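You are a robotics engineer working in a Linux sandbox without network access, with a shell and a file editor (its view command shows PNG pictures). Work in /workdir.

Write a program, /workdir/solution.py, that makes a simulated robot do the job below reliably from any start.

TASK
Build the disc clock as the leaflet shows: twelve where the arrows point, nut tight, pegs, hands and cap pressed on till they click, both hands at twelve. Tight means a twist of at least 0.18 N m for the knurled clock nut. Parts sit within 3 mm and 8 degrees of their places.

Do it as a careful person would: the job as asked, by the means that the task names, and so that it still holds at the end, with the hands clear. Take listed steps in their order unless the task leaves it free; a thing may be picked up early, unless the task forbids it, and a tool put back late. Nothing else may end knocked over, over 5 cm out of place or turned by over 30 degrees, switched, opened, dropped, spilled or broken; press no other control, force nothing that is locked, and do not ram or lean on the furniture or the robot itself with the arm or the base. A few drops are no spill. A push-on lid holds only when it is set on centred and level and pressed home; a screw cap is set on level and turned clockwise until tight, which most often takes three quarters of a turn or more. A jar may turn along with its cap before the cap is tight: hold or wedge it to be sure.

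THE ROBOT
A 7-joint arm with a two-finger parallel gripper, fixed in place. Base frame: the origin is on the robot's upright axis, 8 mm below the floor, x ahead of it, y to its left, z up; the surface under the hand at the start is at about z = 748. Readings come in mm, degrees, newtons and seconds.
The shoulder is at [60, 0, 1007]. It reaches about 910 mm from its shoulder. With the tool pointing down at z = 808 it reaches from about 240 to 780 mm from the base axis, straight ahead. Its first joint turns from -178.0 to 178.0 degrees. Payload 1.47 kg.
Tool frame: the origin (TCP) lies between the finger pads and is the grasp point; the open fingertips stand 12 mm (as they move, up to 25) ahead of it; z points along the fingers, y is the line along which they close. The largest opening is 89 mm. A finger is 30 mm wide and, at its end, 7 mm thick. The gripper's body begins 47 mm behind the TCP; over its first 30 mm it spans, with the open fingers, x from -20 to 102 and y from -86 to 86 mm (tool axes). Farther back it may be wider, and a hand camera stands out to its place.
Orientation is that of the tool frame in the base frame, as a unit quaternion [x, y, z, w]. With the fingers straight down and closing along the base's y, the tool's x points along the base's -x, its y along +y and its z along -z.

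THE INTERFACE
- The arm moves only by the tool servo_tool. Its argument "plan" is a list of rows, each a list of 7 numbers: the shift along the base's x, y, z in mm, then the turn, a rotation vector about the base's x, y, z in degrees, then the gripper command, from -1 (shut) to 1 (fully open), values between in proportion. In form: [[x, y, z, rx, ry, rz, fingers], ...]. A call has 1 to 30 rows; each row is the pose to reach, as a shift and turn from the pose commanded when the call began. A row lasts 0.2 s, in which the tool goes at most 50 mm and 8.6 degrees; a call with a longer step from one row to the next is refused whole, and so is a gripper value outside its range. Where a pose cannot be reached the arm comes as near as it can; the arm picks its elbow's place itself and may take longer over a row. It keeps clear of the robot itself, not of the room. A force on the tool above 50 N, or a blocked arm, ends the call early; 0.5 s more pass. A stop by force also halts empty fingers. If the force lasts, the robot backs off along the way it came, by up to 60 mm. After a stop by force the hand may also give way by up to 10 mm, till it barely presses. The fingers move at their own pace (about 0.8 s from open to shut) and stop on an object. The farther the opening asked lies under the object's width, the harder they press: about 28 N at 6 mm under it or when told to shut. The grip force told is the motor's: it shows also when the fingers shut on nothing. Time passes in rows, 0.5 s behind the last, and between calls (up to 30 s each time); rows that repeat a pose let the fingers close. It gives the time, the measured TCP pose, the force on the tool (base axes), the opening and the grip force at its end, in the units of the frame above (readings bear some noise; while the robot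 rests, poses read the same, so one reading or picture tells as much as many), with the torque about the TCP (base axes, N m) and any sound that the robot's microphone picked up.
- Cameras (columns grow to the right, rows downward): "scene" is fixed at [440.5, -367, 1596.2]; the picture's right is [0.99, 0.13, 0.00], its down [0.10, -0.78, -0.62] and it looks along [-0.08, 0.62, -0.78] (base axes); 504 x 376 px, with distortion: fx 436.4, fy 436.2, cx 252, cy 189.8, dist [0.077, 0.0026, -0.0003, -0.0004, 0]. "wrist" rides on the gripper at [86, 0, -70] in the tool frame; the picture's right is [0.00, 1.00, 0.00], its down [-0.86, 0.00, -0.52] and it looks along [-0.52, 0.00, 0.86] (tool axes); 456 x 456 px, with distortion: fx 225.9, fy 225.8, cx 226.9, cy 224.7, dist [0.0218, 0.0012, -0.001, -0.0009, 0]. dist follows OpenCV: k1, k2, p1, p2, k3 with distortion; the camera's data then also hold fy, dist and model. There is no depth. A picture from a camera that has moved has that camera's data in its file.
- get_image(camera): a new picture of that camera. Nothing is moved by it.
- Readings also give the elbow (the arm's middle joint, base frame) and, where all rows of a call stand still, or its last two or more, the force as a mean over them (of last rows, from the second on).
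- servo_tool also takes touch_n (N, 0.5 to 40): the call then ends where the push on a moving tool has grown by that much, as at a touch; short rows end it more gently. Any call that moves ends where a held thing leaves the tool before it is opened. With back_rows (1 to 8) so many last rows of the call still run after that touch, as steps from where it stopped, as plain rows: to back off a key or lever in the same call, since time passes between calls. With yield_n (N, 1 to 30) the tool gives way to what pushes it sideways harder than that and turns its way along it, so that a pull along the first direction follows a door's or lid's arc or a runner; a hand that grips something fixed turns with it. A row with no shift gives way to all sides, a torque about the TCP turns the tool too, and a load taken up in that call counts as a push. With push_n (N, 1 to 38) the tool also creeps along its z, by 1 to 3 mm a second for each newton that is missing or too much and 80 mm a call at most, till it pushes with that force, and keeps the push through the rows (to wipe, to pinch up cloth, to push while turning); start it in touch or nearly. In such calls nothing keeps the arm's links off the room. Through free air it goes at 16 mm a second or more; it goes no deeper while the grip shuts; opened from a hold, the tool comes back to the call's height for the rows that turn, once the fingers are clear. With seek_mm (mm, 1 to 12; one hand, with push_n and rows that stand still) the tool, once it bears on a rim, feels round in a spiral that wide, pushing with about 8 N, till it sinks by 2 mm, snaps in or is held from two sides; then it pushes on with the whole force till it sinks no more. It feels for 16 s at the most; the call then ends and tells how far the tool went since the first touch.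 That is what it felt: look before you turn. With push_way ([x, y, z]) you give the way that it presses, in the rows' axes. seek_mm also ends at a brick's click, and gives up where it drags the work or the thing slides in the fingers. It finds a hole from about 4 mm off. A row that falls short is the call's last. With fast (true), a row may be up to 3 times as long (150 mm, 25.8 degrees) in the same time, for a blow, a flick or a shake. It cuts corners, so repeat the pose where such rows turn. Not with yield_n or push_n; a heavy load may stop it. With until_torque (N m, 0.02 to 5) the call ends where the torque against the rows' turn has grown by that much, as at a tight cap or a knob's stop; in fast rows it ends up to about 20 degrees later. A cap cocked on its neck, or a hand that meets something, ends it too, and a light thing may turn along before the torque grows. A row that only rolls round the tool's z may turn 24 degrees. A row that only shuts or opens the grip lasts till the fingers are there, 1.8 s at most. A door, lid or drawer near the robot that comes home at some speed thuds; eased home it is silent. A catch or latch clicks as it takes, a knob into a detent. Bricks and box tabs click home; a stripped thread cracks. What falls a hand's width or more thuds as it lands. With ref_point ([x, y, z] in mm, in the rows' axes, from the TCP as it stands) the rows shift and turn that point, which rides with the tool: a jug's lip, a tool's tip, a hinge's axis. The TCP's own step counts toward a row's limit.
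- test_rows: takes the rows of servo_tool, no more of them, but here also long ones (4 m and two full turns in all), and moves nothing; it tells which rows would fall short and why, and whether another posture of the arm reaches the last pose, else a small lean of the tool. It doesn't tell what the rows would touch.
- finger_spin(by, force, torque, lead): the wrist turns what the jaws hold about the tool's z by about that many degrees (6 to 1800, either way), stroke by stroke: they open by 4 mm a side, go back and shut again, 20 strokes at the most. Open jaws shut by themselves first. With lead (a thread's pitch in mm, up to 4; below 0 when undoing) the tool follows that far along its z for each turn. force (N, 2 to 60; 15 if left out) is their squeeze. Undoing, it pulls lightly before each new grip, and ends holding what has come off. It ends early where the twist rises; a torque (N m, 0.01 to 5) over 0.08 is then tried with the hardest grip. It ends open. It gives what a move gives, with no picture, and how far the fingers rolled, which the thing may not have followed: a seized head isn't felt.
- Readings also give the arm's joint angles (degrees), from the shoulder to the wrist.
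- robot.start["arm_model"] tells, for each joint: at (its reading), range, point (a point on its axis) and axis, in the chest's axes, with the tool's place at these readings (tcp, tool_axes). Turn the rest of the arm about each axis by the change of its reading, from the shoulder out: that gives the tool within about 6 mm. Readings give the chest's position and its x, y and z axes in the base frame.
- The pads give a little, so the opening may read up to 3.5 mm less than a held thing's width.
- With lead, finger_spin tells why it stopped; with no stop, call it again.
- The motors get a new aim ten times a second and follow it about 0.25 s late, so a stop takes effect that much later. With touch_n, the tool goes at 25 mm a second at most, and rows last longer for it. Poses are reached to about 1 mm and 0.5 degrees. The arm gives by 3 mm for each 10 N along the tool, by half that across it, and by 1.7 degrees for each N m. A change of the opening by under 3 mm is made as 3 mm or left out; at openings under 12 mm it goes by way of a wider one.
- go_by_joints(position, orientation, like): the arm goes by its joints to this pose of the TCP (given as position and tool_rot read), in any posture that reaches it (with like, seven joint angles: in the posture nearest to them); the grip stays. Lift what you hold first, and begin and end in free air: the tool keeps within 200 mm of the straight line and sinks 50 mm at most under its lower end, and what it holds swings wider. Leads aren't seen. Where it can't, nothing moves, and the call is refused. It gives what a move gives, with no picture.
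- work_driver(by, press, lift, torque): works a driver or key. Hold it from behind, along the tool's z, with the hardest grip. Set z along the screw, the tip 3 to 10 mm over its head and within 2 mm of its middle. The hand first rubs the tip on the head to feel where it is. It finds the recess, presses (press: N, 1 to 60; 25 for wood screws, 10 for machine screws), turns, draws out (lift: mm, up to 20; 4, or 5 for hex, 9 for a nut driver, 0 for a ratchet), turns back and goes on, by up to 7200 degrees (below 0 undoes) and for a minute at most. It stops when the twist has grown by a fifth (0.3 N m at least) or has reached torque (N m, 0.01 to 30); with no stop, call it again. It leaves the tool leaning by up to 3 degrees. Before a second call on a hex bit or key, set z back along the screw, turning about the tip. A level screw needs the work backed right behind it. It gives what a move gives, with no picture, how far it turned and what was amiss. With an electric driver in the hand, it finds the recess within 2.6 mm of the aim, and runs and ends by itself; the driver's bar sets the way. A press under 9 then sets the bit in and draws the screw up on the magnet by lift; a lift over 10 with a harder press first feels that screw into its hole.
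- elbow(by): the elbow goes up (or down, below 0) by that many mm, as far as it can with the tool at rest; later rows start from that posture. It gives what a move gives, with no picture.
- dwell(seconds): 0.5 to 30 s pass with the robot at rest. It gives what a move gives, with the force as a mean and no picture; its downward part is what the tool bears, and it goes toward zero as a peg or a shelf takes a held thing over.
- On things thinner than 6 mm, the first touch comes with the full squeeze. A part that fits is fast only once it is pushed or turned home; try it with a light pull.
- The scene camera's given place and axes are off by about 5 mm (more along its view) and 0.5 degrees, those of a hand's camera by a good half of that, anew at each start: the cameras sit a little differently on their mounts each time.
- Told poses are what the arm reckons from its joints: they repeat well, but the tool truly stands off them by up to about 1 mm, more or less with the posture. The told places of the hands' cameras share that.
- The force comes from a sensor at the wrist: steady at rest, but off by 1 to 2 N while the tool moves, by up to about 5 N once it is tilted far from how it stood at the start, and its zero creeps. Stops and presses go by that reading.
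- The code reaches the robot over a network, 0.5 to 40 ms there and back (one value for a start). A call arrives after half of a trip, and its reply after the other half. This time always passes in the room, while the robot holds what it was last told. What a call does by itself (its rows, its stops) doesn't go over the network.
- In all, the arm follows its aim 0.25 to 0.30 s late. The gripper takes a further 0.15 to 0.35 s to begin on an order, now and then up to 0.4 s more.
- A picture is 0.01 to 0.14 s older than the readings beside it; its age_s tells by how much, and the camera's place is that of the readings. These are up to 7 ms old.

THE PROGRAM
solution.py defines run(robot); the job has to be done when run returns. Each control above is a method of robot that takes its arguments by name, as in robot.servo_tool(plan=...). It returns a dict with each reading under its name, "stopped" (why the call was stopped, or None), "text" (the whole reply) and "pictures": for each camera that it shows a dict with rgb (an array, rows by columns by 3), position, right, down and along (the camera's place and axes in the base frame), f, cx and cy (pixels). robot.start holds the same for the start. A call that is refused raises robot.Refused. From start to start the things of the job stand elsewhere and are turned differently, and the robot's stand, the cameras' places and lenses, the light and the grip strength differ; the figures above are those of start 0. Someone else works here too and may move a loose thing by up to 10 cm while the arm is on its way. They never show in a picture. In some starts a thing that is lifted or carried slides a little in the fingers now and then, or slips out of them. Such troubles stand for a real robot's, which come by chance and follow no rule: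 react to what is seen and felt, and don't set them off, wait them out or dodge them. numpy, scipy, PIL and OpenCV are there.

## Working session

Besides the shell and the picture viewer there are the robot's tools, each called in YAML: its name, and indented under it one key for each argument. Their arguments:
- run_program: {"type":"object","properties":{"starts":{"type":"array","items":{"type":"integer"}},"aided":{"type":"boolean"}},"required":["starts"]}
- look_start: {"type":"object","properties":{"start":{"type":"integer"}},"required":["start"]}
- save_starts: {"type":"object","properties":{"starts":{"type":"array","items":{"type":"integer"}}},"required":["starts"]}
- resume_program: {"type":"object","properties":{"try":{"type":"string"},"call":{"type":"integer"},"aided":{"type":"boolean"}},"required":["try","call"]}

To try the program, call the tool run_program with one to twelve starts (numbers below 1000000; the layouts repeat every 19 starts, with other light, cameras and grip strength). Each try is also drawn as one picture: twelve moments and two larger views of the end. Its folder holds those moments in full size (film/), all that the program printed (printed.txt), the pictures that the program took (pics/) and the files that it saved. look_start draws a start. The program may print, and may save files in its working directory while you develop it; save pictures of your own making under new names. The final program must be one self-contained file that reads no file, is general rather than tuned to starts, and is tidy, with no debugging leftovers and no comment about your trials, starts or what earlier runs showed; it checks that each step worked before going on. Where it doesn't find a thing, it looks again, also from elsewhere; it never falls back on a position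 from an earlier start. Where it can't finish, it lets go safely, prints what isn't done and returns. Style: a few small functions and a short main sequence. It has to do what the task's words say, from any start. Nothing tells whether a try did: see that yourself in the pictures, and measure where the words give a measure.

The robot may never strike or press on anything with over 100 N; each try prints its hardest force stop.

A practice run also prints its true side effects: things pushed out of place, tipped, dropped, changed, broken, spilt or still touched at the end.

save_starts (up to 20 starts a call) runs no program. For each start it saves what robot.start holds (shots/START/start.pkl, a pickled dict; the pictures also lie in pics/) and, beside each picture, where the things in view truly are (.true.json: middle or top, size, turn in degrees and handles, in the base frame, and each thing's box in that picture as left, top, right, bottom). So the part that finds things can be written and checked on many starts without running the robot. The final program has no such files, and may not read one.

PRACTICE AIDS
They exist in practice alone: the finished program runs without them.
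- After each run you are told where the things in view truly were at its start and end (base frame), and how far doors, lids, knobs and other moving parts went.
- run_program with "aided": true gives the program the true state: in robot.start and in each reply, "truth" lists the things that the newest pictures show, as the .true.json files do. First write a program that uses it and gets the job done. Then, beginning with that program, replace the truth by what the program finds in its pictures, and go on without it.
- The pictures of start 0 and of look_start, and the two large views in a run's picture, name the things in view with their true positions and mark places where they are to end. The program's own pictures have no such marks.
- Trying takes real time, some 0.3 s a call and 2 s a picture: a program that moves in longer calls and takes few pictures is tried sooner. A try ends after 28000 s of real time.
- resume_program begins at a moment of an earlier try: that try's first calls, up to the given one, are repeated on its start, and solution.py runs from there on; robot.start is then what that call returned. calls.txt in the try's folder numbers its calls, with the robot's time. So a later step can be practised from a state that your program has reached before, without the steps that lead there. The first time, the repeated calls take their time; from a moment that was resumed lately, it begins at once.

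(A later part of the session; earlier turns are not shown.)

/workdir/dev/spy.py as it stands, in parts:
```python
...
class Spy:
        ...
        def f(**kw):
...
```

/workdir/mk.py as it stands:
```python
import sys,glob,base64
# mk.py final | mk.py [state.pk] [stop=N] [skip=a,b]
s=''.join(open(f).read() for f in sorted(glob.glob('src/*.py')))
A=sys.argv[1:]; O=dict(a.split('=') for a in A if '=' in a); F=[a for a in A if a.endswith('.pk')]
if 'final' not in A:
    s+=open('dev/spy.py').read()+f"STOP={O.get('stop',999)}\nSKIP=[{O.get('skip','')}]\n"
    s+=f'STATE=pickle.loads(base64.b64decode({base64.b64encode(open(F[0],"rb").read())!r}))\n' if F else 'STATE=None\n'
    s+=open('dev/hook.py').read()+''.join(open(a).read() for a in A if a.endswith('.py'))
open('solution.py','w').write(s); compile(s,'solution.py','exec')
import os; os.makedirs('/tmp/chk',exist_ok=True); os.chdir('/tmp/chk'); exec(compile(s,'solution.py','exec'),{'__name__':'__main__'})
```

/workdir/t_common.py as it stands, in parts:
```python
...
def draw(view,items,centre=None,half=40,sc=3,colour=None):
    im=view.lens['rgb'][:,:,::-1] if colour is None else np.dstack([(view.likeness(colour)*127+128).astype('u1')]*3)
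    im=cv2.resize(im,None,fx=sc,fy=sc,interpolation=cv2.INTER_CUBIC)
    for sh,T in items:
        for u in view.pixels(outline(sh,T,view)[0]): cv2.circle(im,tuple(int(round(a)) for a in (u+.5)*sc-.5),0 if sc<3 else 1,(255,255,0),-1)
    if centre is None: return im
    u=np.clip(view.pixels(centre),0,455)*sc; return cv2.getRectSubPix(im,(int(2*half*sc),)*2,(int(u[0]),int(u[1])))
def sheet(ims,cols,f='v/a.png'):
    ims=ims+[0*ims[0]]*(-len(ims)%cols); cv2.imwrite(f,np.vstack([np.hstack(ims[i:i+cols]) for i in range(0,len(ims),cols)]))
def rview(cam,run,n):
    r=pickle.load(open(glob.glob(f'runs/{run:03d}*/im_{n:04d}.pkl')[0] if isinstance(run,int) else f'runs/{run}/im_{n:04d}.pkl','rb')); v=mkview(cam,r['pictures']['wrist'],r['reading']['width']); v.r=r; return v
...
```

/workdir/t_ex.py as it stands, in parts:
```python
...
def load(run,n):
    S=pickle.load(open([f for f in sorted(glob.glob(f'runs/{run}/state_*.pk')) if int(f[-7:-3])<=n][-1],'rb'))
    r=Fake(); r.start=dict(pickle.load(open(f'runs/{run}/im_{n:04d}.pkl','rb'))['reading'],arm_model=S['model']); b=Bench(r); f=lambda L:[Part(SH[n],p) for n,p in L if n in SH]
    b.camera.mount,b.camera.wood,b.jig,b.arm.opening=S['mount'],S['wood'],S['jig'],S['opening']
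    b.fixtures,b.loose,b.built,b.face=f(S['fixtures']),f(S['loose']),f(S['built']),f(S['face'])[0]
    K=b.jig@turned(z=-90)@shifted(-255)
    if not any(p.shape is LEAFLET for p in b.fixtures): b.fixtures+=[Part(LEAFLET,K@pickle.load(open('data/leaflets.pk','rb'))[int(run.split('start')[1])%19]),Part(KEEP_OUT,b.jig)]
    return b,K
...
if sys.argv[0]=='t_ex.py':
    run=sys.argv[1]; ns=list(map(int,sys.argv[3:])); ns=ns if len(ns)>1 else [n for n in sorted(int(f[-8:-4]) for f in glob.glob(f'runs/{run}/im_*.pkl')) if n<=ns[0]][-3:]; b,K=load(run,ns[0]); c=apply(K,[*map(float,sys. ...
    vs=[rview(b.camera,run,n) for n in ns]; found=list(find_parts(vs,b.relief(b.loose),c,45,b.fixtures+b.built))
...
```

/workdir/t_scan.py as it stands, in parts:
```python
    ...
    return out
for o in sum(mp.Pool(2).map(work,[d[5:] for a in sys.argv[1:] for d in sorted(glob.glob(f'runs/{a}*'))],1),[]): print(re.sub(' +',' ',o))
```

View /workdir/runs/056_start120/film.png

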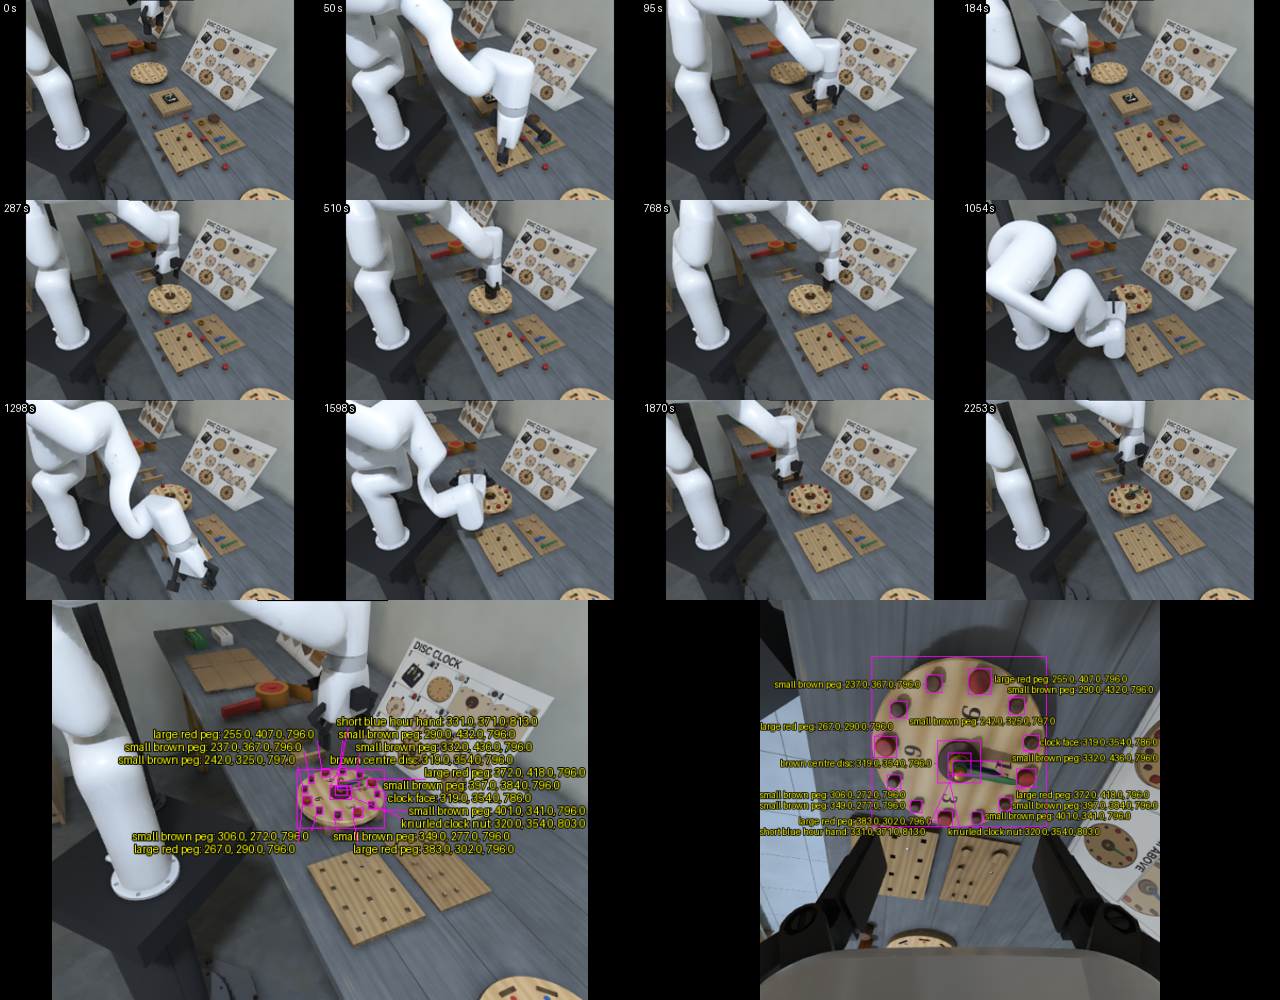

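run_program:
  starts: [121,122,123,124,125,126,127,128,129,130]

```text
start 121: the program ran to its end; ended at 2034 s after 1227 calls; force stops 0; side effects: none; picture: runs/057_start121/film.png
truly, at the start (base frame, mm): clock face middle [217.0, 533.0, 780.0], turned -43.0 degrees; brown centre disc middle [609.0, 327.0, 764.0], turned -41.0 degrees; small brown peg middle [367.0, 221.0, 754.0], turned -11.0 degrees; small brown peg middle [457.0, 86.0, 754.0], turned -59.0 degrees; small brown peg middle [515.0, 83.0, 762.0], turned -43.0 degrees; small brown peg middle [656.0, 22.0, 754.0], turned -97.0 degrees; small brown peg middle [476.0, 188.0, 762.0], turned -43.0 degrees; small brown peg middle [513.0, 154.0, 762.0], turned -43.0 degrees; small brown peg middle [550.0, 120.0, 762.0], turned -43.0 degrees; small brown peg middle [718.0, 122.0, 754.0], turned -84.0 degrees; large red peg middle [539.0, 244.0, 756.0], turned -90.0 degrees; large red peg middle [547.0, 190.0, 762.0], turned -43.0 degrees; large red peg middle [624.0, 175.0, 756.0], turned -140.0 degrees; large red peg middle [665.0, 149.0, 759.0], turned -150.0 degrees; knurled clock nut middle [572.0, 275.0, 765.0], turned -43.0 degrees; short blue hour hand middle [655.0, 232.0, 765.0], turned -43.0 degrees
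truly, at the end (base frame, mm): clock face middle [404.0, 358.0, 785.0], turned -44.0 degrees; brown centre disc middle [404.0, 359.0, 796.0], turned 100.0 degrees; small brown peg middle [484.0, 380.0, 795.0], turned -82.0 degrees; small brown peg middle [484.0, 338.0, 795.0], turned -87.0 degrees; small brown peg middle [324.0, 379.0, 795.0], turned -5.0 degrees; small brown peg middle [426.0, 278.0, 795.0], turned -4.0 degrees; small brown peg middle [382.0, 438.0, 795.0], turned -26.0 degrees; small brown peg middle [383.0, 278.0, 795.0], turned -14.0 degrees; small brown peg middle [324.0, 336.0, 795.0], turned -5.0 degrees; small brown peg middle [425.0, 439.0, 795.0], turned -68.0 degrees; large red peg middle [463.0, 300.0, 795.0], turned -106.0 degrees; large red peg middle [346.0, 299.0, 795.0], turned -13.0 degrees; large red peg middle [345.0, 416.0, 795.0], turned -133.0 degrees; large red peg middle [462.0, 417.0, 795.0], turned -13.0 degrees; knurled clock nut middle [404.0, 358.0, 803.0], turned -32.0 degrees; short blue hour hand middle [418.0, 373.0, 812.0], turned -43.0 degrees

start 122: the program ran to its end; ended at 2266 s after 1411 calls; force stops 0; side effects: none; picture: runs/057_start122/film.png
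truly, at the start (base frame, mm): clock face middle [202.0, 519.0, 771.0], turned -44.0 degrees; brown centre disc middle [597.0, 303.0, 755.0], turned -44.0 degrees; small brown peg middle [378.0, 155.0, 745.0], turned -110.0 degrees; small brown peg middle [458.0, 101.0, 753.0], turned -44.0 degrees; small brown peg middle [431.0, 41.0, 745.0], turned -145.0 degrees; small brown peg middle [603.0, -14.0, 745.0], turned -66.0 degrees; small brown peg middle [328.0, 190.0, 745.0], turned 137.0 degrees; small brown peg middle [493.0, 137.0, 753.0], turned -44.0 degrees; small brown peg middle [529.0, 102.0, 753.0], turned -44.0 degrees; small brown peg middle [605.0, 56.0, 745.0], turned 93.0 degrees; large red peg middle [426.0, 248.0, 747.0], turned 180.0 degrees; large red peg middle [528.0, 173.0, 753.0], turned -44.0 degrees; large red peg middle [592.0, 160.0, 747.0], turned -16.0 degrees; large red peg middle [672.0, 93.0, 747.0], turned -178.0 degrees; knurled clock nut middle [553.0, 258.0, 756.0], turned -44.0 degrees; short blue hour hand middle [645.0, 207.0, 751.0], turned -46.0 degrees
truly, at the end (base frame, mm): clock face middle [385.0, 343.0, 776.0], turned -44.0 degrees; brown centre disc middle [386.0, 343.0, 787.0], turned -30.0 degrees; small brown peg middle [466.0, 322.0, 786.0], turned -62.0 degrees; small brown peg middle [306.0, 321.0, 786.0], turned 0.0 degrees; small brown peg middle [406.0, 423.0, 786.0], turned -71.0 degrees; small brown peg middle [363.0, 423.0, 786.0], turned -48.0 degrees; small brown peg middle [465.0, 365.0, 786.0], turned -72.0 degrees; small brown peg middle [365.0, 263.0, 786.0], turned -19.0 degrees; small brown peg middle [305.0, 364.0, 786.0], turned 1.0 degrees; small brown peg middle [408.0, 263.0, 786.0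], turned 134.0 degrees; large red peg middle [326.0, 401.0, 786.0], turned -170.0 degrees; large red peg middle [444.0, 402.0, 786.0], turned -15.0 degrees; large red peg middle [445.0, 285.0, 787.0], turned -20.0 degrees; large red peg middle [327.0, 284.0, 786.0], turned -145.0 degrees; knurled clock nut middle [386.0, 343.0, 794.0], turned -37.0 degrees; short blue hour hand middle [400.0, 357.0, 803.0], turned -47.0 degrees

start 123: the program ran to its end; ended at 1845 s after 1122 calls; force stops 1, the hardest at 50 N; side effects: none; picture: runs/057_start123/film.png
truly, at the start (base frame, mm): clock face middle [248.0, 496.0, 765.0], turned -46.0 degrees; brown centre disc middle [632.0, 261.0, 749.0], turned -46.0 degrees; small brown peg middle [342.0, 216.0, 739.0], turned -140.0 degrees; small brown peg middle [421.0, 34.0, 739.0], turned -89.0 degrees; small brown peg middle [519.0, 29.0, 747.0], turned -46.0 degrees; small brown peg middle [514.0, -26.0, 739.0], turned -178.0 degrees; small brown peg middle [482.0, 206.0, 739.0], turned 13.0 degrees; small brown peg middle [521.0, 100.0, 747.0], turned -46.0 degrees; small brown peg middle [555.0, 64.0, 747.0], turned -46.0 degrees; small brown peg middle [692.0, 66.0, 739.0], turned 87.0 degrees; large red peg middle [553.0, 294.0, 742.0], turned -123.0 degrees; large red peg middle [557.0, 135.0, 747.0], turned -46.0 degrees; large red peg middle [592.0, 98.0, 747.0], turned -46.0 degrees; large red peg middle [626.0, 62.0, 747.0], turned -46.0 degrees; knurled clock nut middle [592.0, 215.0, 750.0], turned -17.0 degrees; short blue hour hand middle [668.0, 169.0, 750.0], turned -46.0 degrees
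truly, at the end (base frame, mm): clock face middle [424.0, 310.0, 770.0], turned -47.0 degrees; brown centre disc middle [424.0, 310.0, 781.0], turned -35.0 degrees; small brown peg middle [505.0, 329.0, 781.0], turned -99.0 degrees; small brown peg middle [503.0, 286.0, 781.0], turned -85.0 degrees; small brown peg middle [344.0, 334.0, 780.0], turned 2.0 degrees; small brown peg middle [443.0, 229.0, 781.0], turned -98.0 degrees; small brown peg middle [405.0, 391.0, 781.0], turned -102.0 degrees; small brown peg middle [400.0, 231.0, 781.0], turned -29.0 degrees; small brown peg middle [343.0, 291.0, 781.0], turned -7.0 degrees; small brown peg middle [448.0, 390.0, 781.0], turned -71.0 degrees; large red peg middle [484.0, 367.0, 781.0], turned -85.0 degrees; large red peg middle [481.0, 250.0, 781.0], turned -30.0 degrees; large red peg middle [364.0, 253.0, 781.0], turned -16.0 degrees; large red peg middle [367.0, 371.0, 781.0], turned 6.0 degrees; knurled clock nut middle [424.0, 311.0, 788.0], turned 2.0 degrees; short blue hour hand middle [438.0, 324.0, 797.0], turned -47.0 degrees

start 124: the program ran to its end; ended at 1842 s after 1109 calls; force stops 0; side effects: none; picture: runs/057_start124/film.png
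truly, at the start (base frame, mm): clock face middle [438.0, 202.0, 768.0], turned -85.0 degrees; brown centre disc middle [588.0, -228.0, 753.0], turned -90.0 degrees; small brown peg middle [330.0, -89.0, 743.0], turned 150.0 degrees; small brown peg middle [294.0, -143.0, 743.0], turned -152.0 degrees; small brown peg middle [290.0, -281.0, 743.0], turned 10.0 degrees; small brown peg middle [330.0, -458.0, 743.0], turned -44.0 degrees; small brown peg middle [398.0, -228.0, 750.0], turned -85.0 degrees; small brown peg middle [402.0, -278.0, 750.0], turned -85.0 degrees; small brown peg middle [406.0, -327.0, 750.0], turned -85.0 degrees; small brown peg middle [569.0, -430.0, 743.0], turned -23.0 degrees; large red peg middle [447.0, -224.0, 750.0], turned -85.0 degrees; large red peg middle [490.0, -264.0, 745.0], turned -40.0 degrees; large red peg middle [456.0, -323.0, 750.0], turned -85.0 degrees; large red peg middle [494.0, -366.0, 745.0], turned -109.0 degrees; knurled clock nut middle [527.0, -227.0, 754.0], turned -85.0 degrees; short blue hour hand middle [584.0, -327.0, 745.0], turned -87.0 degrees
truly, at the end (base frame, mm): clock face middle [458.0, -52.0, 774.0], turned -86.0 degrees; brown centre disc middle [459.0, -52.0, 784.0], turned -63.0 degrees; small brown peg middle [532.0, -88.0, 784.0], turned 44.0 degrees; small brown peg middle [504.0, -121.0, 784.0], turned 43.0 degrees; small brown peg middle [527.0, -5.0, 784.0], turned 55.0 degrees; small brown peg middle [495.0, 23.0, 784.0], turned 76.0 degrees; small brown peg middle [389.0, -98.0, 784.0], turned -73.0 degrees; small brown peg middle [384.0, -15.0, 784.0], turned -45.0 degrees; small brown peg middle [412.0, 17.0, 784.0], turned -37.0 degrees; small brown peg middle [421.0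, -126.0, 784.0], turned 85.0 degrees; large red peg middle [541.0, -46.0, 784.0], turned -62.0 degrees; large red peg middle [463.0, -134.0, 784.0], turned -55.0 degrees; large red peg middle [375.0, -57.0, 784.0], turned -53.0 degrees; large red peg middle [453.0, 31.0, 784.0], turned -102.0 degrees; knurled clock nut middle [458.0, -52.0, 791.0], turned -78.0 degrees; short blue hour hand middle [478.0, -49.0, 800.0], turned -83.0 degrees

start 125: the program ran to its end; ended at 2030 s after 1217 calls; force stops 0; side effects: none; picture: runs/057_start125/film.png
truly, at the start (base frame, mm): clock face middle [422.0, 160.0, 782.0], turned -88.0 degrees; brown centre disc middle [559.0, -274.0, 766.0], turned -85.0 degrees; small brown peg middle [279.0, -276.0, 756.0], turned 178.0 degrees; small brown peg middle [281.0, -329.0, 756.0], turned -139.0 degrees; small brown peg middle [281.0, -377.0, 756.0], turned 174.0 degrees; small brown peg middle [317.0, -419.0, 764.0], turned -88.0 degrees; small brown peg middle [456.0, -206.0, 756.0], turned 47.0 degrees; small brown peg middle [363.0, -317.0, 764.0], turned -88.0 degrees; small brown peg middle [365.0, -367.0, 764.0], turned -88.0 degrees; small brown peg middle [367.0, -417.0, 764.0], turned -88.0 degrees; large red peg middle [314.0, -125.0, 758.0], turned -34.0 degrees; large red peg middle [328.0, -217.0, 758.0], turned 71.0 degrees; large red peg middle [415.0, -366.0, 764.0], turned -88.0 degrees; large red peg middle [417.0, -416.0, 764.0], turned -88.0 degrees; knurled clock nut middle [495.0, -283.0, 766.0], turned -89.0 degrees; short blue hour hand middle [543.0, -375.0, 759.0], turned -85.0 degrees
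truly, at the end (base frame, mm): clock face middle [431.0, -95.0, 787.0], turned -89.0 degrees; brown centre disc middle [431.0, -95.0, 798.0], turned -75.0 degrees; small brown peg middle [503.0, -135.0, 797.0], turned -43.0 degrees; small brown peg middle [473.0, -166.0, 797.0], turned 34.0 degrees; small brown peg middle [502.0, -52.0, 797.0], turned 7.0 degrees; small brown peg middle [389.0, -23.0, 797.0], turned -41.0 degrees; small brown peg middle [390.0, -167.0, 797.0], turned -105.0 degrees; small brown peg middle [472.0, -22.0, 797.0], turned -45.0 degrees; small brown peg middle [359.0, -137.0, 797.0], turned -68.0 degrees; small brown peg middle [359.0, -54.0, 797.0], turned -48.0 degrees; large red peg middle [514.0, -94.0, 798.0], turned -14.0 degrees; large red peg middle [432.0, -178.0, 797.0], turned 123.0 degrees; large red peg middle [348.0, -95.0, 797.0], turned -50.0 degrees; large red peg middle [430.0, -12.0, 797.0], turned -30.0 degrees; knurled clock nut middle [431.0, -95.0, 805.0], turned -40.0 degrees; short blue hour hand middle [451.0, -94.0, 814.0], turned -88.0 degrees

start 126: the program ran to its end; ended at 1991 s after 1203 calls; force stops 0; side effects: none; picture: runs/057_start126/film.png
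truly, at the start (base frame, mm): clock face middle [431.0, 203.0, 770.0], turned -97.0 degrees; brown centre disc middle [501.0, -239.0, 754.0], turned -92.0 degrees; small brown peg middle [237.0, -81.0, 744.0], turned 121.0 degrees; small brown peg middle [252.0, -254.0, 752.0], turned -97.0 degrees; small brown peg middle [246.0, -304.0, 752.0], turned -97.0 degrees; small brown peg middle [207.0, -405.0, 744.0], turned 113.0 degrees; small brown peg middle [255.0, -131.0, 744.0], turned -71.0 degrees; small brown peg middle [301.0, -260.0, 752.0], turned -97.0 degrees; small brown peg middle [296.0, -310.0, 752.0], turned -97.0 degrees; small brown peg middle [357.0, -487.0, 744.0], turned 63.0 degrees; large red peg middle [435.0, -166.0, 746.0], turned -165.0 degrees; large red peg middle [351.0, -266.0, 752.0], turned -97.0 degrees; large red peg middle [345.0, -315.0, 752.0], turned -97.0 degrees; large red peg middle [446.0, -468.0, 746.0], turned 27.0 degrees; knurled clock nut middle [436.0, -237.0, 755.0], turned -97.0 degrees; short blue hour hand middle [448.0, -328.0, 755.0], turned -97.0 degrees
truly, at the end (base frame, mm): clock face middle [401.0, -50.0, 775.0], turned -97.0 degrees; brown centre disc middle [401.0, -50.0, 786.0], turned -59.0 degrees; small brown peg middle [432.0, -126.0, 785.0], turned 19.0 degrees; small brown peg middle [324.0, -82.0, 785.0], turned -54.0 degrees; small brown peg middle [369.0, 27.0, 785.0], turned -25.0 degrees; small brown peg middle [477.0, -18.0, 785.0], turned 102.0 degrees; small brown peg middle [466.0, -100.0, 785.0], turned 102.0 degrees; small brown peg middle [451.0, 16.0, 785.0], turned -46.0 degrees; small brown peg middle [335.0, 1.0, 785.0], turned -38.0 degrees; small brown peg middle [350.0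, -116.0, 785.0], turned 160.0 degrees; large red peg middle [411.0, 33.0, 785.0], turned -145.0 degrees; large red peg middle [390.0, -132.0, 785.0], turned -74.0 degrees; large red peg middle [318.0, -39.0, 785.0], turned -56.0 degrees; large red peg middle [483.0, -60.0, 785.0], turned 7.0 degrees; knurled clock nut middle [401.0, -50.0, 793.0], turned -80.0 degrees; short blue hour hand middle [421.0, -53.0, 802.0], turned -97.0 degrees

start 127: the program ran to its end; ended at 1979 s after 1229 calls; force stops 0; side effects: none; picture: runs/057_start127/film.png
truly, at the start (base frame, mm): clock face middle [342.0, 505.0, 776.0], turned -52.0 degrees; brown centre disc middle [704.0, 237.0, 761.0], turned -52.0 degrees; small brown peg middle [481.0, 75.0, 751.0], turned 105.0 degrees; small brown peg middle [529.0, 6.0, 751.0], turned -165.0 degrees; small brown peg middle [570.0, 16.0, 759.0], turned -52.0 degrees; small brown peg middle [661.0, -130.0, 751.0], turned 174.0 degrees; small brown peg middle [547.0, 126.0, 759.0], turned -52.0 degrees; small brown peg middle [578.0, 86.0, 759.0], turned -52.0 degrees; small brown peg middle [610.0, 47.0, 759.0], turned -52.0 degrees; small brown peg middle [741.0, 17.0, 751.0], turned -149.0 degrees; large red peg middle [491.0, 166.0, 753.0], turned 122.0 degrees; large red peg middle [618.0, 118.0, 759.0], turned -52.0 degrees; large red peg middle [649.0, 78.0, 759.0], turned -52.0 degrees; large red peg middle [702.0, 81.0, 753.0], turned 142.0 degrees; knurled clock nut middle [655.0, 198.0, 762.0], turned -52.0 degrees; short blue hour hand middle [755.0, 145.0, 753.0], turned -49.0 degrees
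truly, at the end (base frame, mm): clock face middle [500.0, 304.0, 782.0], turned -52.0 degrees; brown centre disc middle [501.0, 304.0, 792.0], turned -35.0 degrees; small brown peg middle [582.0, 316.0, 792.0], turned 177.0 degrees; small brown peg middle [578.0, 273.0, 792.0], turned 157.0 degrees; small brown peg middle [423.0, 334.0, 792.0], turned -13.0 degrees; small brown peg middle [513.0, 222.0, 792.0], turned 131.0 degrees; small brown peg middle [488.0, 386.0, 792.0], turned -22.0 degrees; small brown peg middle [470.0, 227.0, 792.0], turned -35.0 degrees; small brown peg middle [418.0, 292.0, 792.0], turned -15.0 degrees; small brown peg middle [531.0, 381.0, 792.0], turned 143.0 degrees; large red peg middle [565.0, 355.0, 792.0], turned 87.0 degrees; large red peg middle [435.0, 252.0, 792.0], turned 100.0 degrees; large red peg middle [552.0, 239.0, 792.0], turned -43.0 degrees; large red peg middle [449.0, 369.0, 792.0], turned 146.0 degrees; knurled clock nut middle [500.0, 305.0, 799.0], turned -43.0 degrees; short blue hour hand middle [516.0, 317.0, 809.0], turned -52.0 degrees

start 128: the program ran to its end; ended at 2172 s after 1309 calls; force stops 0; side effects: none; picture: runs/057_start128/film.png
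truly, at the start (base frame, mm): clock face middle [244.0, 445.0, 765.0], turned -50.0 degrees; brown centre disc middle [610.0, 187.0, 750.0], turned -44.0 degrees; small brown peg middle [389.0, 114.0, 740.0], turned 120.0 degrees; small brown peg middle [439.0, -47.0, 740.0], turned -175.0 degrees; small brown peg middle [484.0, -38.0, 748.0], turned -50.0 degrees; small brown peg middle [659.0, -115.0, 740.0], turned -114.0 degrees; small brown peg middle [455.0, 110.0, 742.0], turned 63.0 degrees; small brown peg middle [490.0, 32.0, 748.0], turned -50.0 degrees; small brown peg middle [522.0, -6.0, 748.0], turned -50.0 degrees; small brown peg middle [556.0, -90.0, 740.0], turned 102.0 degrees; large red peg middle [551.0, 240.0, 742.0], turned 127.0 degrees; large red peg middle [528.0, 64.0, 748.0], turned -50.0 degrees; large red peg middle [560.0, 26.0, 748.0], turned -50.0 degrees; large red peg middle [660.0, -30.0, 742.0], turned 32.0 degrees; knurled clock nut middle [564.0, 145.0, 751.0], turned -50.0 degrees; short blue hour hand middle [648.0, 82.0, 745.0], turned -56.0 degrees
truly, at the end (base frame, mm): clock face middle [406.0, 249.0, 771.0], turned -51.0 degrees; brown centre disc middle [406.0, 249.0, 781.0], turned -30.0 degrees; small brown peg middle [483.0, 219.0, 781.0], turned 89.0 degrees; small brown peg middle [436.0, 326.0, 781.0], turned 90.0 degrees; small brown peg middle [329.0, 279.0, 781.0], turned -6.0 degrees; small brown peg middle [394.0, 331.0, 781.0], turned -50.0 degrees; small brown peg middle [488.0, 262.0, 781.0], turned 156.0 degrees; small brown peg middle [376.0, 172.0, 781.0], turned -18.0 degrees; small brown peg middle [324.0, 236.0, 781.0], turned -13.0 degrees; small brown peg middle [419.0, 167.0, 781.0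], turned -83.0 degrees; large red peg middle [458.0, 184.0, 781.0], turned 129.0 degrees; large red peg middle [341.0, 197.0, 781.0], turned -29.0 degrees; large red peg middle [354.0, 314.0, 781.0], turned -8.0 degrees; large red peg middle [471.0, 301.0, 781.0], turned 63.0 degrees; knurled clock nut middle [406.0, 249.0, 788.0], turned -37.0 degrees; short blue hour hand middle [422.0, 261.0, 798.0], turned -53.0 degrees

start 129: the program ran to its end; ended at 1866 s after 1138 calls; force stops 0; side effects: none; picture: runs/057_start129/film.png
truly, at the start (base frame, mm): clock face middle [456.0, 174.0, 765.0], turned -87.0 degrees; brown centre disc middle [585.0, -259.0, 749.0], turned -90.0 degrees; small brown peg middle [331.0, -226.0, 739.0], turned 91.0 degrees; small brown peg middle [354.0, -306.0, 747.0], turned -87.0 degrees; small brown peg middle [319.0, -388.0, 739.0], turned 132.0 degrees; small brown peg middle [519.0, -460.0, 739.0], turned 27.0 degrees; small brown peg middle [401.0, -254.0, 747.0], turned -87.0 degrees; small brown peg middle [403.0, -304.0, 747.0], turned -87.0 degrees; small brown peg middle [406.0, -354.0, 747.0], turned -87.0 degrees; small brown peg middle [408.0, -404.0, 747.0], turned -87.0 degrees; large red peg middle [451.0, -252.0, 747.0], turned -87.0 degrees; large red peg middle [490.0, -280.0, 741.0], turned 158.0 degrees; large red peg middle [456.0, -352.0, 747.0], turned -87.0 degrees; large red peg middle [343.0, -491.0, 741.0], turned -77.0 degrees; knurled clock nut middle [530.0, -258.0, 750.0], turned -87.0 degrees; short blue hour hand middle [578.0, -356.0, 745.0], turned -96.0 degrees
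truly, at the end (base frame, mm): clock face middle [467.0, -82.0, 770.0], turned -88.0 degrees; brown centre disc middle [468.0, -82.0, 781.0], turned -72.0 degrees; small brown peg middle [540.0, -120.0, 780.0], turned -119.0 degrees; small brown peg middle [397.0, -126.0, 780.0], turned -62.0 degrees; small brown peg middle [511.0, -152.0, 780.0], turned 90.0 degrees; small brown peg middle [537.0, -37.0, 780.0], turned -107.0 degrees; small brown peg middle [428.0, -155.0, 780.0], turned -80.0 degrees; small brown peg middle [506.0, -8.0, 781.0], turned -43.0 degrees; small brown peg middle [394.0, -43.0, 780.0], turned -46.0 degrees; small brown peg middle [423.0, -11.0, 780.0], turned -41.0 degrees; large red peg middle [550.0, -79.0, 780.0], turned -70.0 degrees; large red peg middle [470.0, -164.0, 780.0], turned 133.0 degrees; large red peg middle [384.0, -84.0, 780.0], turned -55.0 degrees; large red peg middle [464.0, 1.0, 780.0], turned -20.0 degrees; knurled clock nut middle [468.0, -81.0, 788.0], turned -97.0 degrees; short blue hour hand middle [487.0, -80.0, 797.0], turned -85.0 degrees

start 130: the program ran to its end; ended at 2045 s after 1253 calls; force stops 0; side effects: none; picture: runs/057_start130/film.png
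truly, at the start (base frame, mm): clock face middle [343.0, 450.0, 764.0], turned -46.0 degrees; brown centre disc middle [728.0, 217.0, 748.0], turned -46.0 degrees; small brown peg middle [525.0, 87.0, 738.0], turned -108.0 degrees; small brown peg middle [581.0, 21.0, 746.0], turned -46.0 degrees; small brown peg middle [616.0, -16.0, 746.0], turned -46.0 degrees; small brown peg middle [696.0, -147.0, 738.0], turned -150.0 degrees; small brown peg middle [583.0, 91.0, 746.0], turned -46.0 degrees; small brown peg middle [617.0, 55.0, 746.0], turned -46.0 degrees; small brown peg middle [652.0, 19.0, 746.0], turned -46.0 degrees; small brown peg middle [686.0, -17.0, 746.0], turned -46.0 degrees; large red peg middle [582.0, 173.0, 740.0], turned -125.0 degrees; large red peg middle [692.0, 116.0, 740.0], turned 169.0 degrees; large red peg middle [721.0, 83.0, 740.0], turned 171.0 degrees; large red peg middle [756.0, -32.0, 740.0], turned 146.0 degrees; knurled clock nut middle [685.0, 177.0, 749.0], turned -59.0 degrees; short blue hour hand middle [764.0, 125.0, 749.0], turned -46.0 degrees
truly, at the end (base frame, mm): clock face middle [519.0, 265.0, 769.0], turned -46.0 degrees; brown centre disc middle [519.0, 265.0, 780.0], turned -39.0 degrees; small brown peg middle [600.0, 285.0, 779.0], turned -98.0 degrees; small brown peg middle [499.0, 346.0, 779.0], turned -11.0 degrees; small brown peg middle [438.0, 246.0, 779.0], turned -13.0 degrees; small brown peg middle [598.0, 242.0, 779.0], turned 156.0 degrees; small brown peg middle [542.0, 345.0, 779.0], turned -21.0 degrees; small brown peg middle [538.0, 185.0, 779.0], turned -28.0 degrees; small brown peg middle [495.0, 186.0, 779.0], turned -177.0 degrees; small brown peg middle [439.0, 289.0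, 779.0], turned -9.0 degrees; large red peg middle [576.0, 205.0, 779.0], turned -33.0 degrees; large red peg middle [459.0, 208.0, 779.0], turned 147.0 degrees; large red peg middle [462.0, 326.0, 779.0], turned 168.0 degrees; large red peg middle [579.0, 323.0, 779.0], turned 118.0 degrees; knurled clock nut middle [520.0, 266.0, 787.0], turned -53.0 degrees; short blue hour hand middle [534.0, 280.0, 796.0], turned -45.0 degrees
```

```bash
cd /workdir && cp -r src src_057; ./T 057 | sed 's/ [a-z]\{3\}[0-9]*@[0-9]*//g'; cat runs/057*/printed.txt; grep -c '^ start False' runs/057*/log.txt | tr '\n' ' '; for f in runs/05[67]*/log.txt; do echo -n "$(grep -c 'heard:.*snap' $f)/$(grep -c 'heard:.*thud' $f) "; done; echo; grep -h 'fit check_clock \(minute\|cap\)' runs/05[67]*/log.txt | cut -c17-100 | paste - -
cat > t_end.py <<'E'
exec(open('t_ex.py').read())
ims=[]
for d in sorted(sum((glob.glob(f'runs/{a}*') for a in sys.argv[1:]),[])):
    run=d[5:]; N=sorted(int(f[-8:-4]) for f in glob.glob(f'runs/{run}/im_*.pkl')); b,K=load(run,N[-1]); v=rview(b.camera,run,N[-1])
    im=draw(v,[],b.face.middle+[0,0,20],115,1.5); cv2.putText(im,run,(4,16),0,.55,(0,255,255),2); ims.append(im)
sheet(ims,4)
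E
python t_end.py 056 057
```

```text
## 057_start121: survey mount_face !nut slipped out#139 !cap slipped out#1155 END call 1227 cpu 98 real 2546 
## 057_start122: survey mount_face !fingers missed the red peg#370 !red peg is not where it was#379 !hour hand did not stay in line with its seat#1215 !minute hand did not stay in line with its seat#1297 !cap did not click#1382 END call 1411 cpu 100 real 2899 
## 057_start123: survey mount_face END call 1122 cpu 70 real 2370 
## 057_start124: survey mount_face END call 1109 cpu 68 real 2273 
## 057_start125: survey mount_face !red peg slipped out#370 END call 1217 cpu 86 real 2447 
## 057_start126: survey mount_face !red peg is not where it was#210 END call 1203 cpu 79 real 2394 
## 057_start127: survey mount_face !red peg slipped out#245 !red peg slipped out#270 END call 1229 cpu 104 real 2416 
## 057_start128: survey mount_face !hour hand slipped out#1039 !hour hand is not where it was#1088 !minute hand did not stay in line with its seat#1208 END call 1309 cpu 84 real 2578 
## 057_start129: survey mount_face !cap is not where it was#1067 END call 1138 cpu 65 real 2347 
## 057_start130: survey mount_face !brown peg is not where it was#597 !brown peg slipped out#886 END call 1253 cpu 89 real 2641 
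runs/057_start121/log.txt:1 runs/057_start122/log.txt:4 runs/057_start123/log.txt:0 runs/057_start124/log.txt:0 runs/057_start125/log.txt:0 runs/057_start126/log.txt:0 runs/057_start127/log.txt:0 runs/057_start128/log.txt:0 runs/057_start129/log.txt:0 runs/057_start130/log.txt:3 15/0 15/0 15/0 15/0 15/0 15/0 15/0 15/0 15/0 15/0 15/0 15/0 
 minute hand [-0.2 -0.5 -0.5] [ 0.  -0.   2.6] m0.65	 cap [-0.4 -0.3 -0.1] [ 0.   0.  -0.6] m0.62
 minute hand [-0.3 -0.8 -0.3] [ 0.  -0.  -1.1] m0.67	 cap [-0.4 -0.4 -0.9] [ 0.  -0.   2.6] m0.59
 minute hand [ 0.2  0.1 -0. ] [ 0.  -0.   3.7] m0.64	 cap [-0.6  0.7 -0.8]  m0.58
 minute hand [-0.7 -0.3 -0. ] [ 0.  -0.   1.9] m0.62	 cap [-0.8 -0.4 -0.6] [0.  0.  2.6] m0.59
 minute hand [ 0.4 -0.3  0.5]  m0.67	 cap [-0.6  0.4  0.1] [-0.   0.   4.1] m0.56
 minute hand [ 0.4 -0.6  0.5]  m0.68	 cap [-0.3  0.5 -0.8] [0.  0.  2.6] m0.56
 minute hand [ 0.  -1.   0.3]  m0.65	 cap [-0.2 -0.1 -0.5] [0.  0.  2.2] m0.60
 minute hand [-0.3 -0.6 -0.5] [-0.  -0.  -0.7] m0.66	 cap [-0.9  0.1 -1.1] [0.  0.  4.7] m0.52
 minute hand [ 0.2 -0.8 -0. ] [ 0. -0. -1.] m0.65	 cap [-0.3 -0.3 -0.5] [0.  0.  2.2] m0.55
 minute hand [ 0.4 -0.7  0.4] [ 0.  -0.   0.5] m0.63	 cap [-0.1 -0.3 -0.7] [ 0. -0.  6.] m0.60
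 minute hand [ 1.2 -0.8 -0.6] [ 0.  -0.   2.3] m0.68	 cap [-0.2 -0.4 -1.3] [0.  0.  2.5] m0.62
 minute hand [ 0.2 -0.3  0.6] [ 0.  -0.   3.3] m0.65	 cap [-0.3  0.4 -0.6] [0.  0.  0.8] m0.59
```

View /workdir/v/a.png

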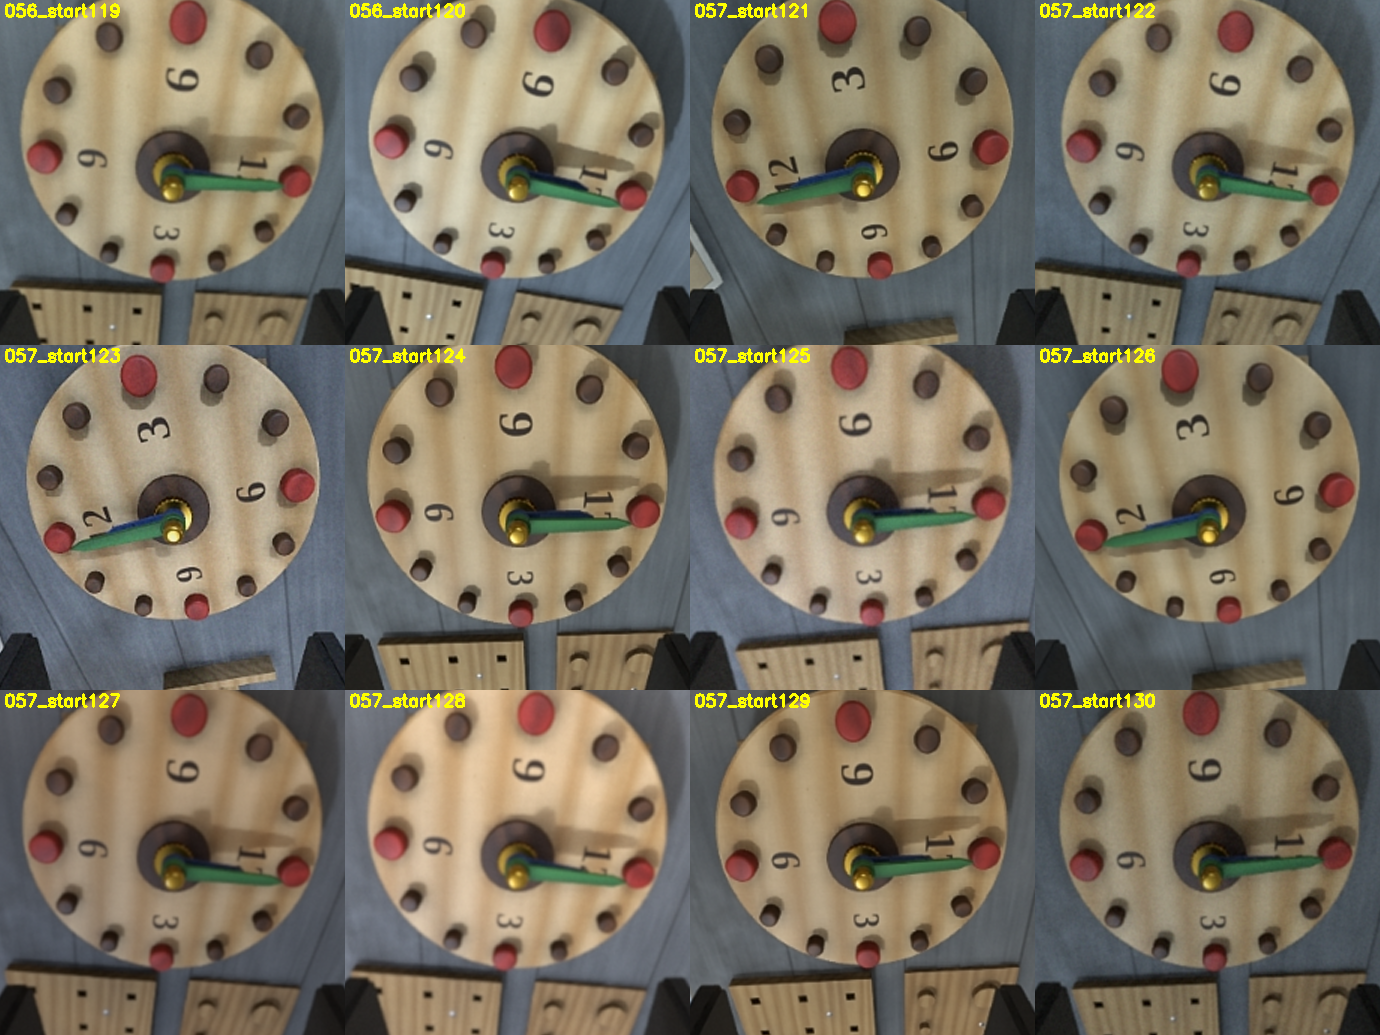

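```bash
cd /workdir && for r in "057_start122 1185 1411" "057_start128 1180 1260"; do set -- $r; awk -v a=$2 -v b=$3 '/^#[0-9]+/{n=substr($1,2)+0} n>=a&&n<=b' runs/$1/log.txt | grep -v '^#' | grep -v 'best_fit\|inspect_spindle nut\|check_clock' | cut -c1-110; done; grep -h -A6 '^ slide (10' runs/05[67]*/log.txt | grep -c .; for f in runs/05[67]*/log.txt; do grep 'on spindle [hm]' $f | awk '{printf "%s %s %s %s | ", $3,$(NF-3),$(NF-2),$(NF-1)}'; grep '^ press' $f | tail -3 | awk '{printf "%s ",$2}'; echo; done
```

```text
examined hour hand [655.   -8.1   3.5] t0 y108 m0.88  im 1188
picked sc0.99 o12 lean0 w16.1 at [ 1.1  0.  22.6] 
 fit line_up hour hand [-0.  -0.2 -0. ] [-0.  -0.   1.1] m0.67
 slide (10,)  [254.8   0.8  61.2] 
let go hour hand [254.7  -0.7  64.9] t0 y89 m1.00 
on spindle hour hand [255.4  -0.4  67.4] t8 y93 m0.73
!!! TROUBLE the hour hand did not stay in line with its seat call 1215
on spindle hour hand [255.2  -0.3  67.4] t7 y93 m0.73
picked sc1.01 o12 lean0 w16.1 at [ 0.5 -0.  23.1] 
 fit line_up hour hand [-0. -1. -0.] [-0.  -0.  -1.9] m0.69
 slide (10,)  [255.8   0.7  63.2] 
let go hour hand [255.5  -0.7  66.6] t0 y89 m1.00 
on spindle hour hand [256.   -0.5  67.3] t8 y87 m0.72
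 press 19 CLICK [-0.2 -0.7 -1.1] 
=== mount [('minute hand', 0)] call 1253 cpu 96 real 2578
on spindle None
examined minute hand [572.2  58.7  17.8] t0 y90 m0.82  im 1268
picked sc1.00 o12 lean0 w16.1 at [ 0.2  0.  22.8] 
 fit line_up minute hand [ 0.  -0.2 -0. ] [-0.   0.   0.6] m0.73
 slide (10,)  [255.6   1.4  77.5] 
 slide (10,)  [255.8   0.8  68.3] 
let go minute hand [255.1  -1.   71.9] t0 y89 m1.00 
on spindle minute hand [255.6  -1.   73.6] t6 y94 m0.68
!!! TROUBLE the minute hand did not stay in line with its seat call 1297
on spindle minute hand [255.5  -1.   73.8] t6 y94 m0.71
picked sc1.01 o12 lean0 w16.1 at [-0.   0.  22.4] 
 fit line_up minute hand [ 0.  0. -0.]  m0.72
 slide (10,)  [255.4  -0.7  68.9] 
let go minute hand [255.4  -0.6  72.6] t0 y89 m1.00 
on spindle minute hand [255.6  -0.9  73.4] t7 y90 m0.66
 press 19 CLICK [-0.2 -0.8 -1.1] 
=== mount [('cap', 0)] call 1334 cpu 98 real 2742
on spindle None
examined cap [476.1  68.2   9.4] t0 y8 m0.78  im 1347
picked sc0.93 o12 lean0 w12.7 at [-8.8  0.  22.3] 
 fit line_up cap [ 0.1 -0.7  0. ]  m0.77
 slide (10,)  [255.1   0.7  76.8] 
let go cap [255.1  -1.   80.8] t1 y-1 m1.00 
on spindle cap [255.2  -0.8  81.7] t0 y94 m0.65
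 press 22  [-0.1 -0.3 -0.2] 
!!! TROUBLE the cap did not click call 1382
on spindle cap [255.4  -0.2  81.5] t0 y90 m0.66
 press 25 CLICK [-0.2 -0.5 -1.3] 
END call 1411 cpu 100 real 2899
 fit line_up minute hand [-0.  -0.8  0. ]  m0.67
 slide (10,)  [254.7   1.4  78.4] 
 slide (10,)  [255.4   2.3  78.6] 
 slide (10,)  [254.7  -0.8  73.8] 
let go minute hand [254.7  -0.9  77.2] t0 y89 m1.00 
on spindle minute hand [254.3  -0.7  76.9] t9 y83 m0.67
!!! TROUBLE the minute hand did not stay in line with its seat call 1208
on spindle minute hand [254.4  -0.7  76.8] t9 y83 m0.66
picked sc0.98 o12 lean0 w9.1 at [-23.   -0.   17.9] 
let go minute hand [114.6 110.4   6.9] t0 y93 m1.00 
examined minute hand [115.1 110.7   4. ] t0 y94 m0.79  im 1236
picked sc1.01 o12 lean0 w16.1 at [-0.2 -0.  22.2] 
 fit line_up minute hand [-0.  -0.9  0. ]  m0.60
 slide (10,) CLICK [254.5   0.7  69.2] 
let go minute hand [254.5  -0.7  72.9] t0 y89 m1.00 
=== mount [('cap', 0)] call 1252 cpu 82 real 2456
on spindle None
341
minute 73.9] t6 y92 | 13 16 16 
hour ] t9 y92 | minute 74.2] t6 y90 | 13 13 22 
hour 67.7] t7 y90 | minute ] t6 y92 | 16 22 22 
hour 67.4] t8 y93 | hour 67.4] t7 y93 | hour 67.3] t8 y87 | minute 73.6] t6 y94 | minute 73.8] t6 y94 | minute 73.4] t7 y90 | 19 22 25 
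hour 67.5] t8 y89 | minute ] t6 y91 | 16 16 13 
hour 68.2] t9 y92 | minute 74.3] t6 y90 | 16 19 19 
hour 67.9] t9 y90 | minute 73.8] t6 y88 | 16 10 16 
hour 67.5] t8 y90 | minute 73.8] t6 y89 | 16 13 22 
minute 73.7] t6 y90 | 16 10 16 
hour 67.7] t8 y88 | minute 76.9] t9 y83 | minute 76.8] t9 y83 | 13 13 22 
hour 67.7] t7 y93 | minute ] t6 y91 | 19 16 13 
hour 68.1] t8 y91 | minute 73.8] t6 y93 | 13 19 19 
```

run_program:
  starts: [131,132,133,134,135,136,137,151,152,154,155]

```text
start 131: the simulator could not run this start; take another

start 132: the simulator could not run this start; take another

start 133: the simulator could not run this start; take another

start 134: the simulator could not run this start; take another

start 135: the simulator could not run this start; take another

start 136: the simulator could not run this start; take another

start 137: the simulator could not run this start; take another

start 151: the simulator could not run this start; take another

start 152: the simulator could not run this start; take another

start 154: the simulator could not run this start; take another

start 155: the simulator could not run this start; take another
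```

```bash
cd /workdir; df -h /workdir /tmp | cat; free -m; du -sh runs data shots 2>/dev/null; ls -d runs/05[6-9]* ; ls -la solution.py; ps aux --sort=-%mem | head -5 | cut -c1-160
```

```text
Filesystem      Size  Used Avail Use% Mounted on
/dev/vda        252G   22G   60G  27% /
/dev/vda        252G   22G   60G  27% /
               total        used        free      shared  buff/cache   available
Mem:            3984         343        3667          13         195        3641
Swap:              0           0           0
20G	runs
84K	data
35M	shots
runs/056_start119
runs/056_start120
runs/057_start121
runs/057_start122
runs/057_start123
runs/057_start124
runs/057_start125
runs/057_start126
runs/057_start127
runs/057_start128
runs/057_start129
runs/057_start130
runs/058_start131
runs/058_start132
runs/058_start133
runs/058_start134
runs/058_start135
runs/058_start136
runs/058_start137
runs/058_start151
runs/058_start152
runs/058_start154
runs/058_start155
-rw-r--r-- 1 agent agent 78857 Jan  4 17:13 solution.py
USER       PID %CPU %MEM    VSZ   RSS TTY      STAT START   TIME COMMAND
root         1  0.4  0.3  66792 14836 ?        S<Ll Jan03   5:49 /process_api --firecracker-init --addr 0.0.0.0:2024 --max-ws-buffer-size 32768 --block-local-co
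agent    23602  0.0  0.1   7112  4216 ?        R    20:22   0:00 ps aux --sort=-%mem
agent      452  0.0  0.0   6344  3532 ?        Ss   Jan03   0:00 bash /dev/fd/3
```

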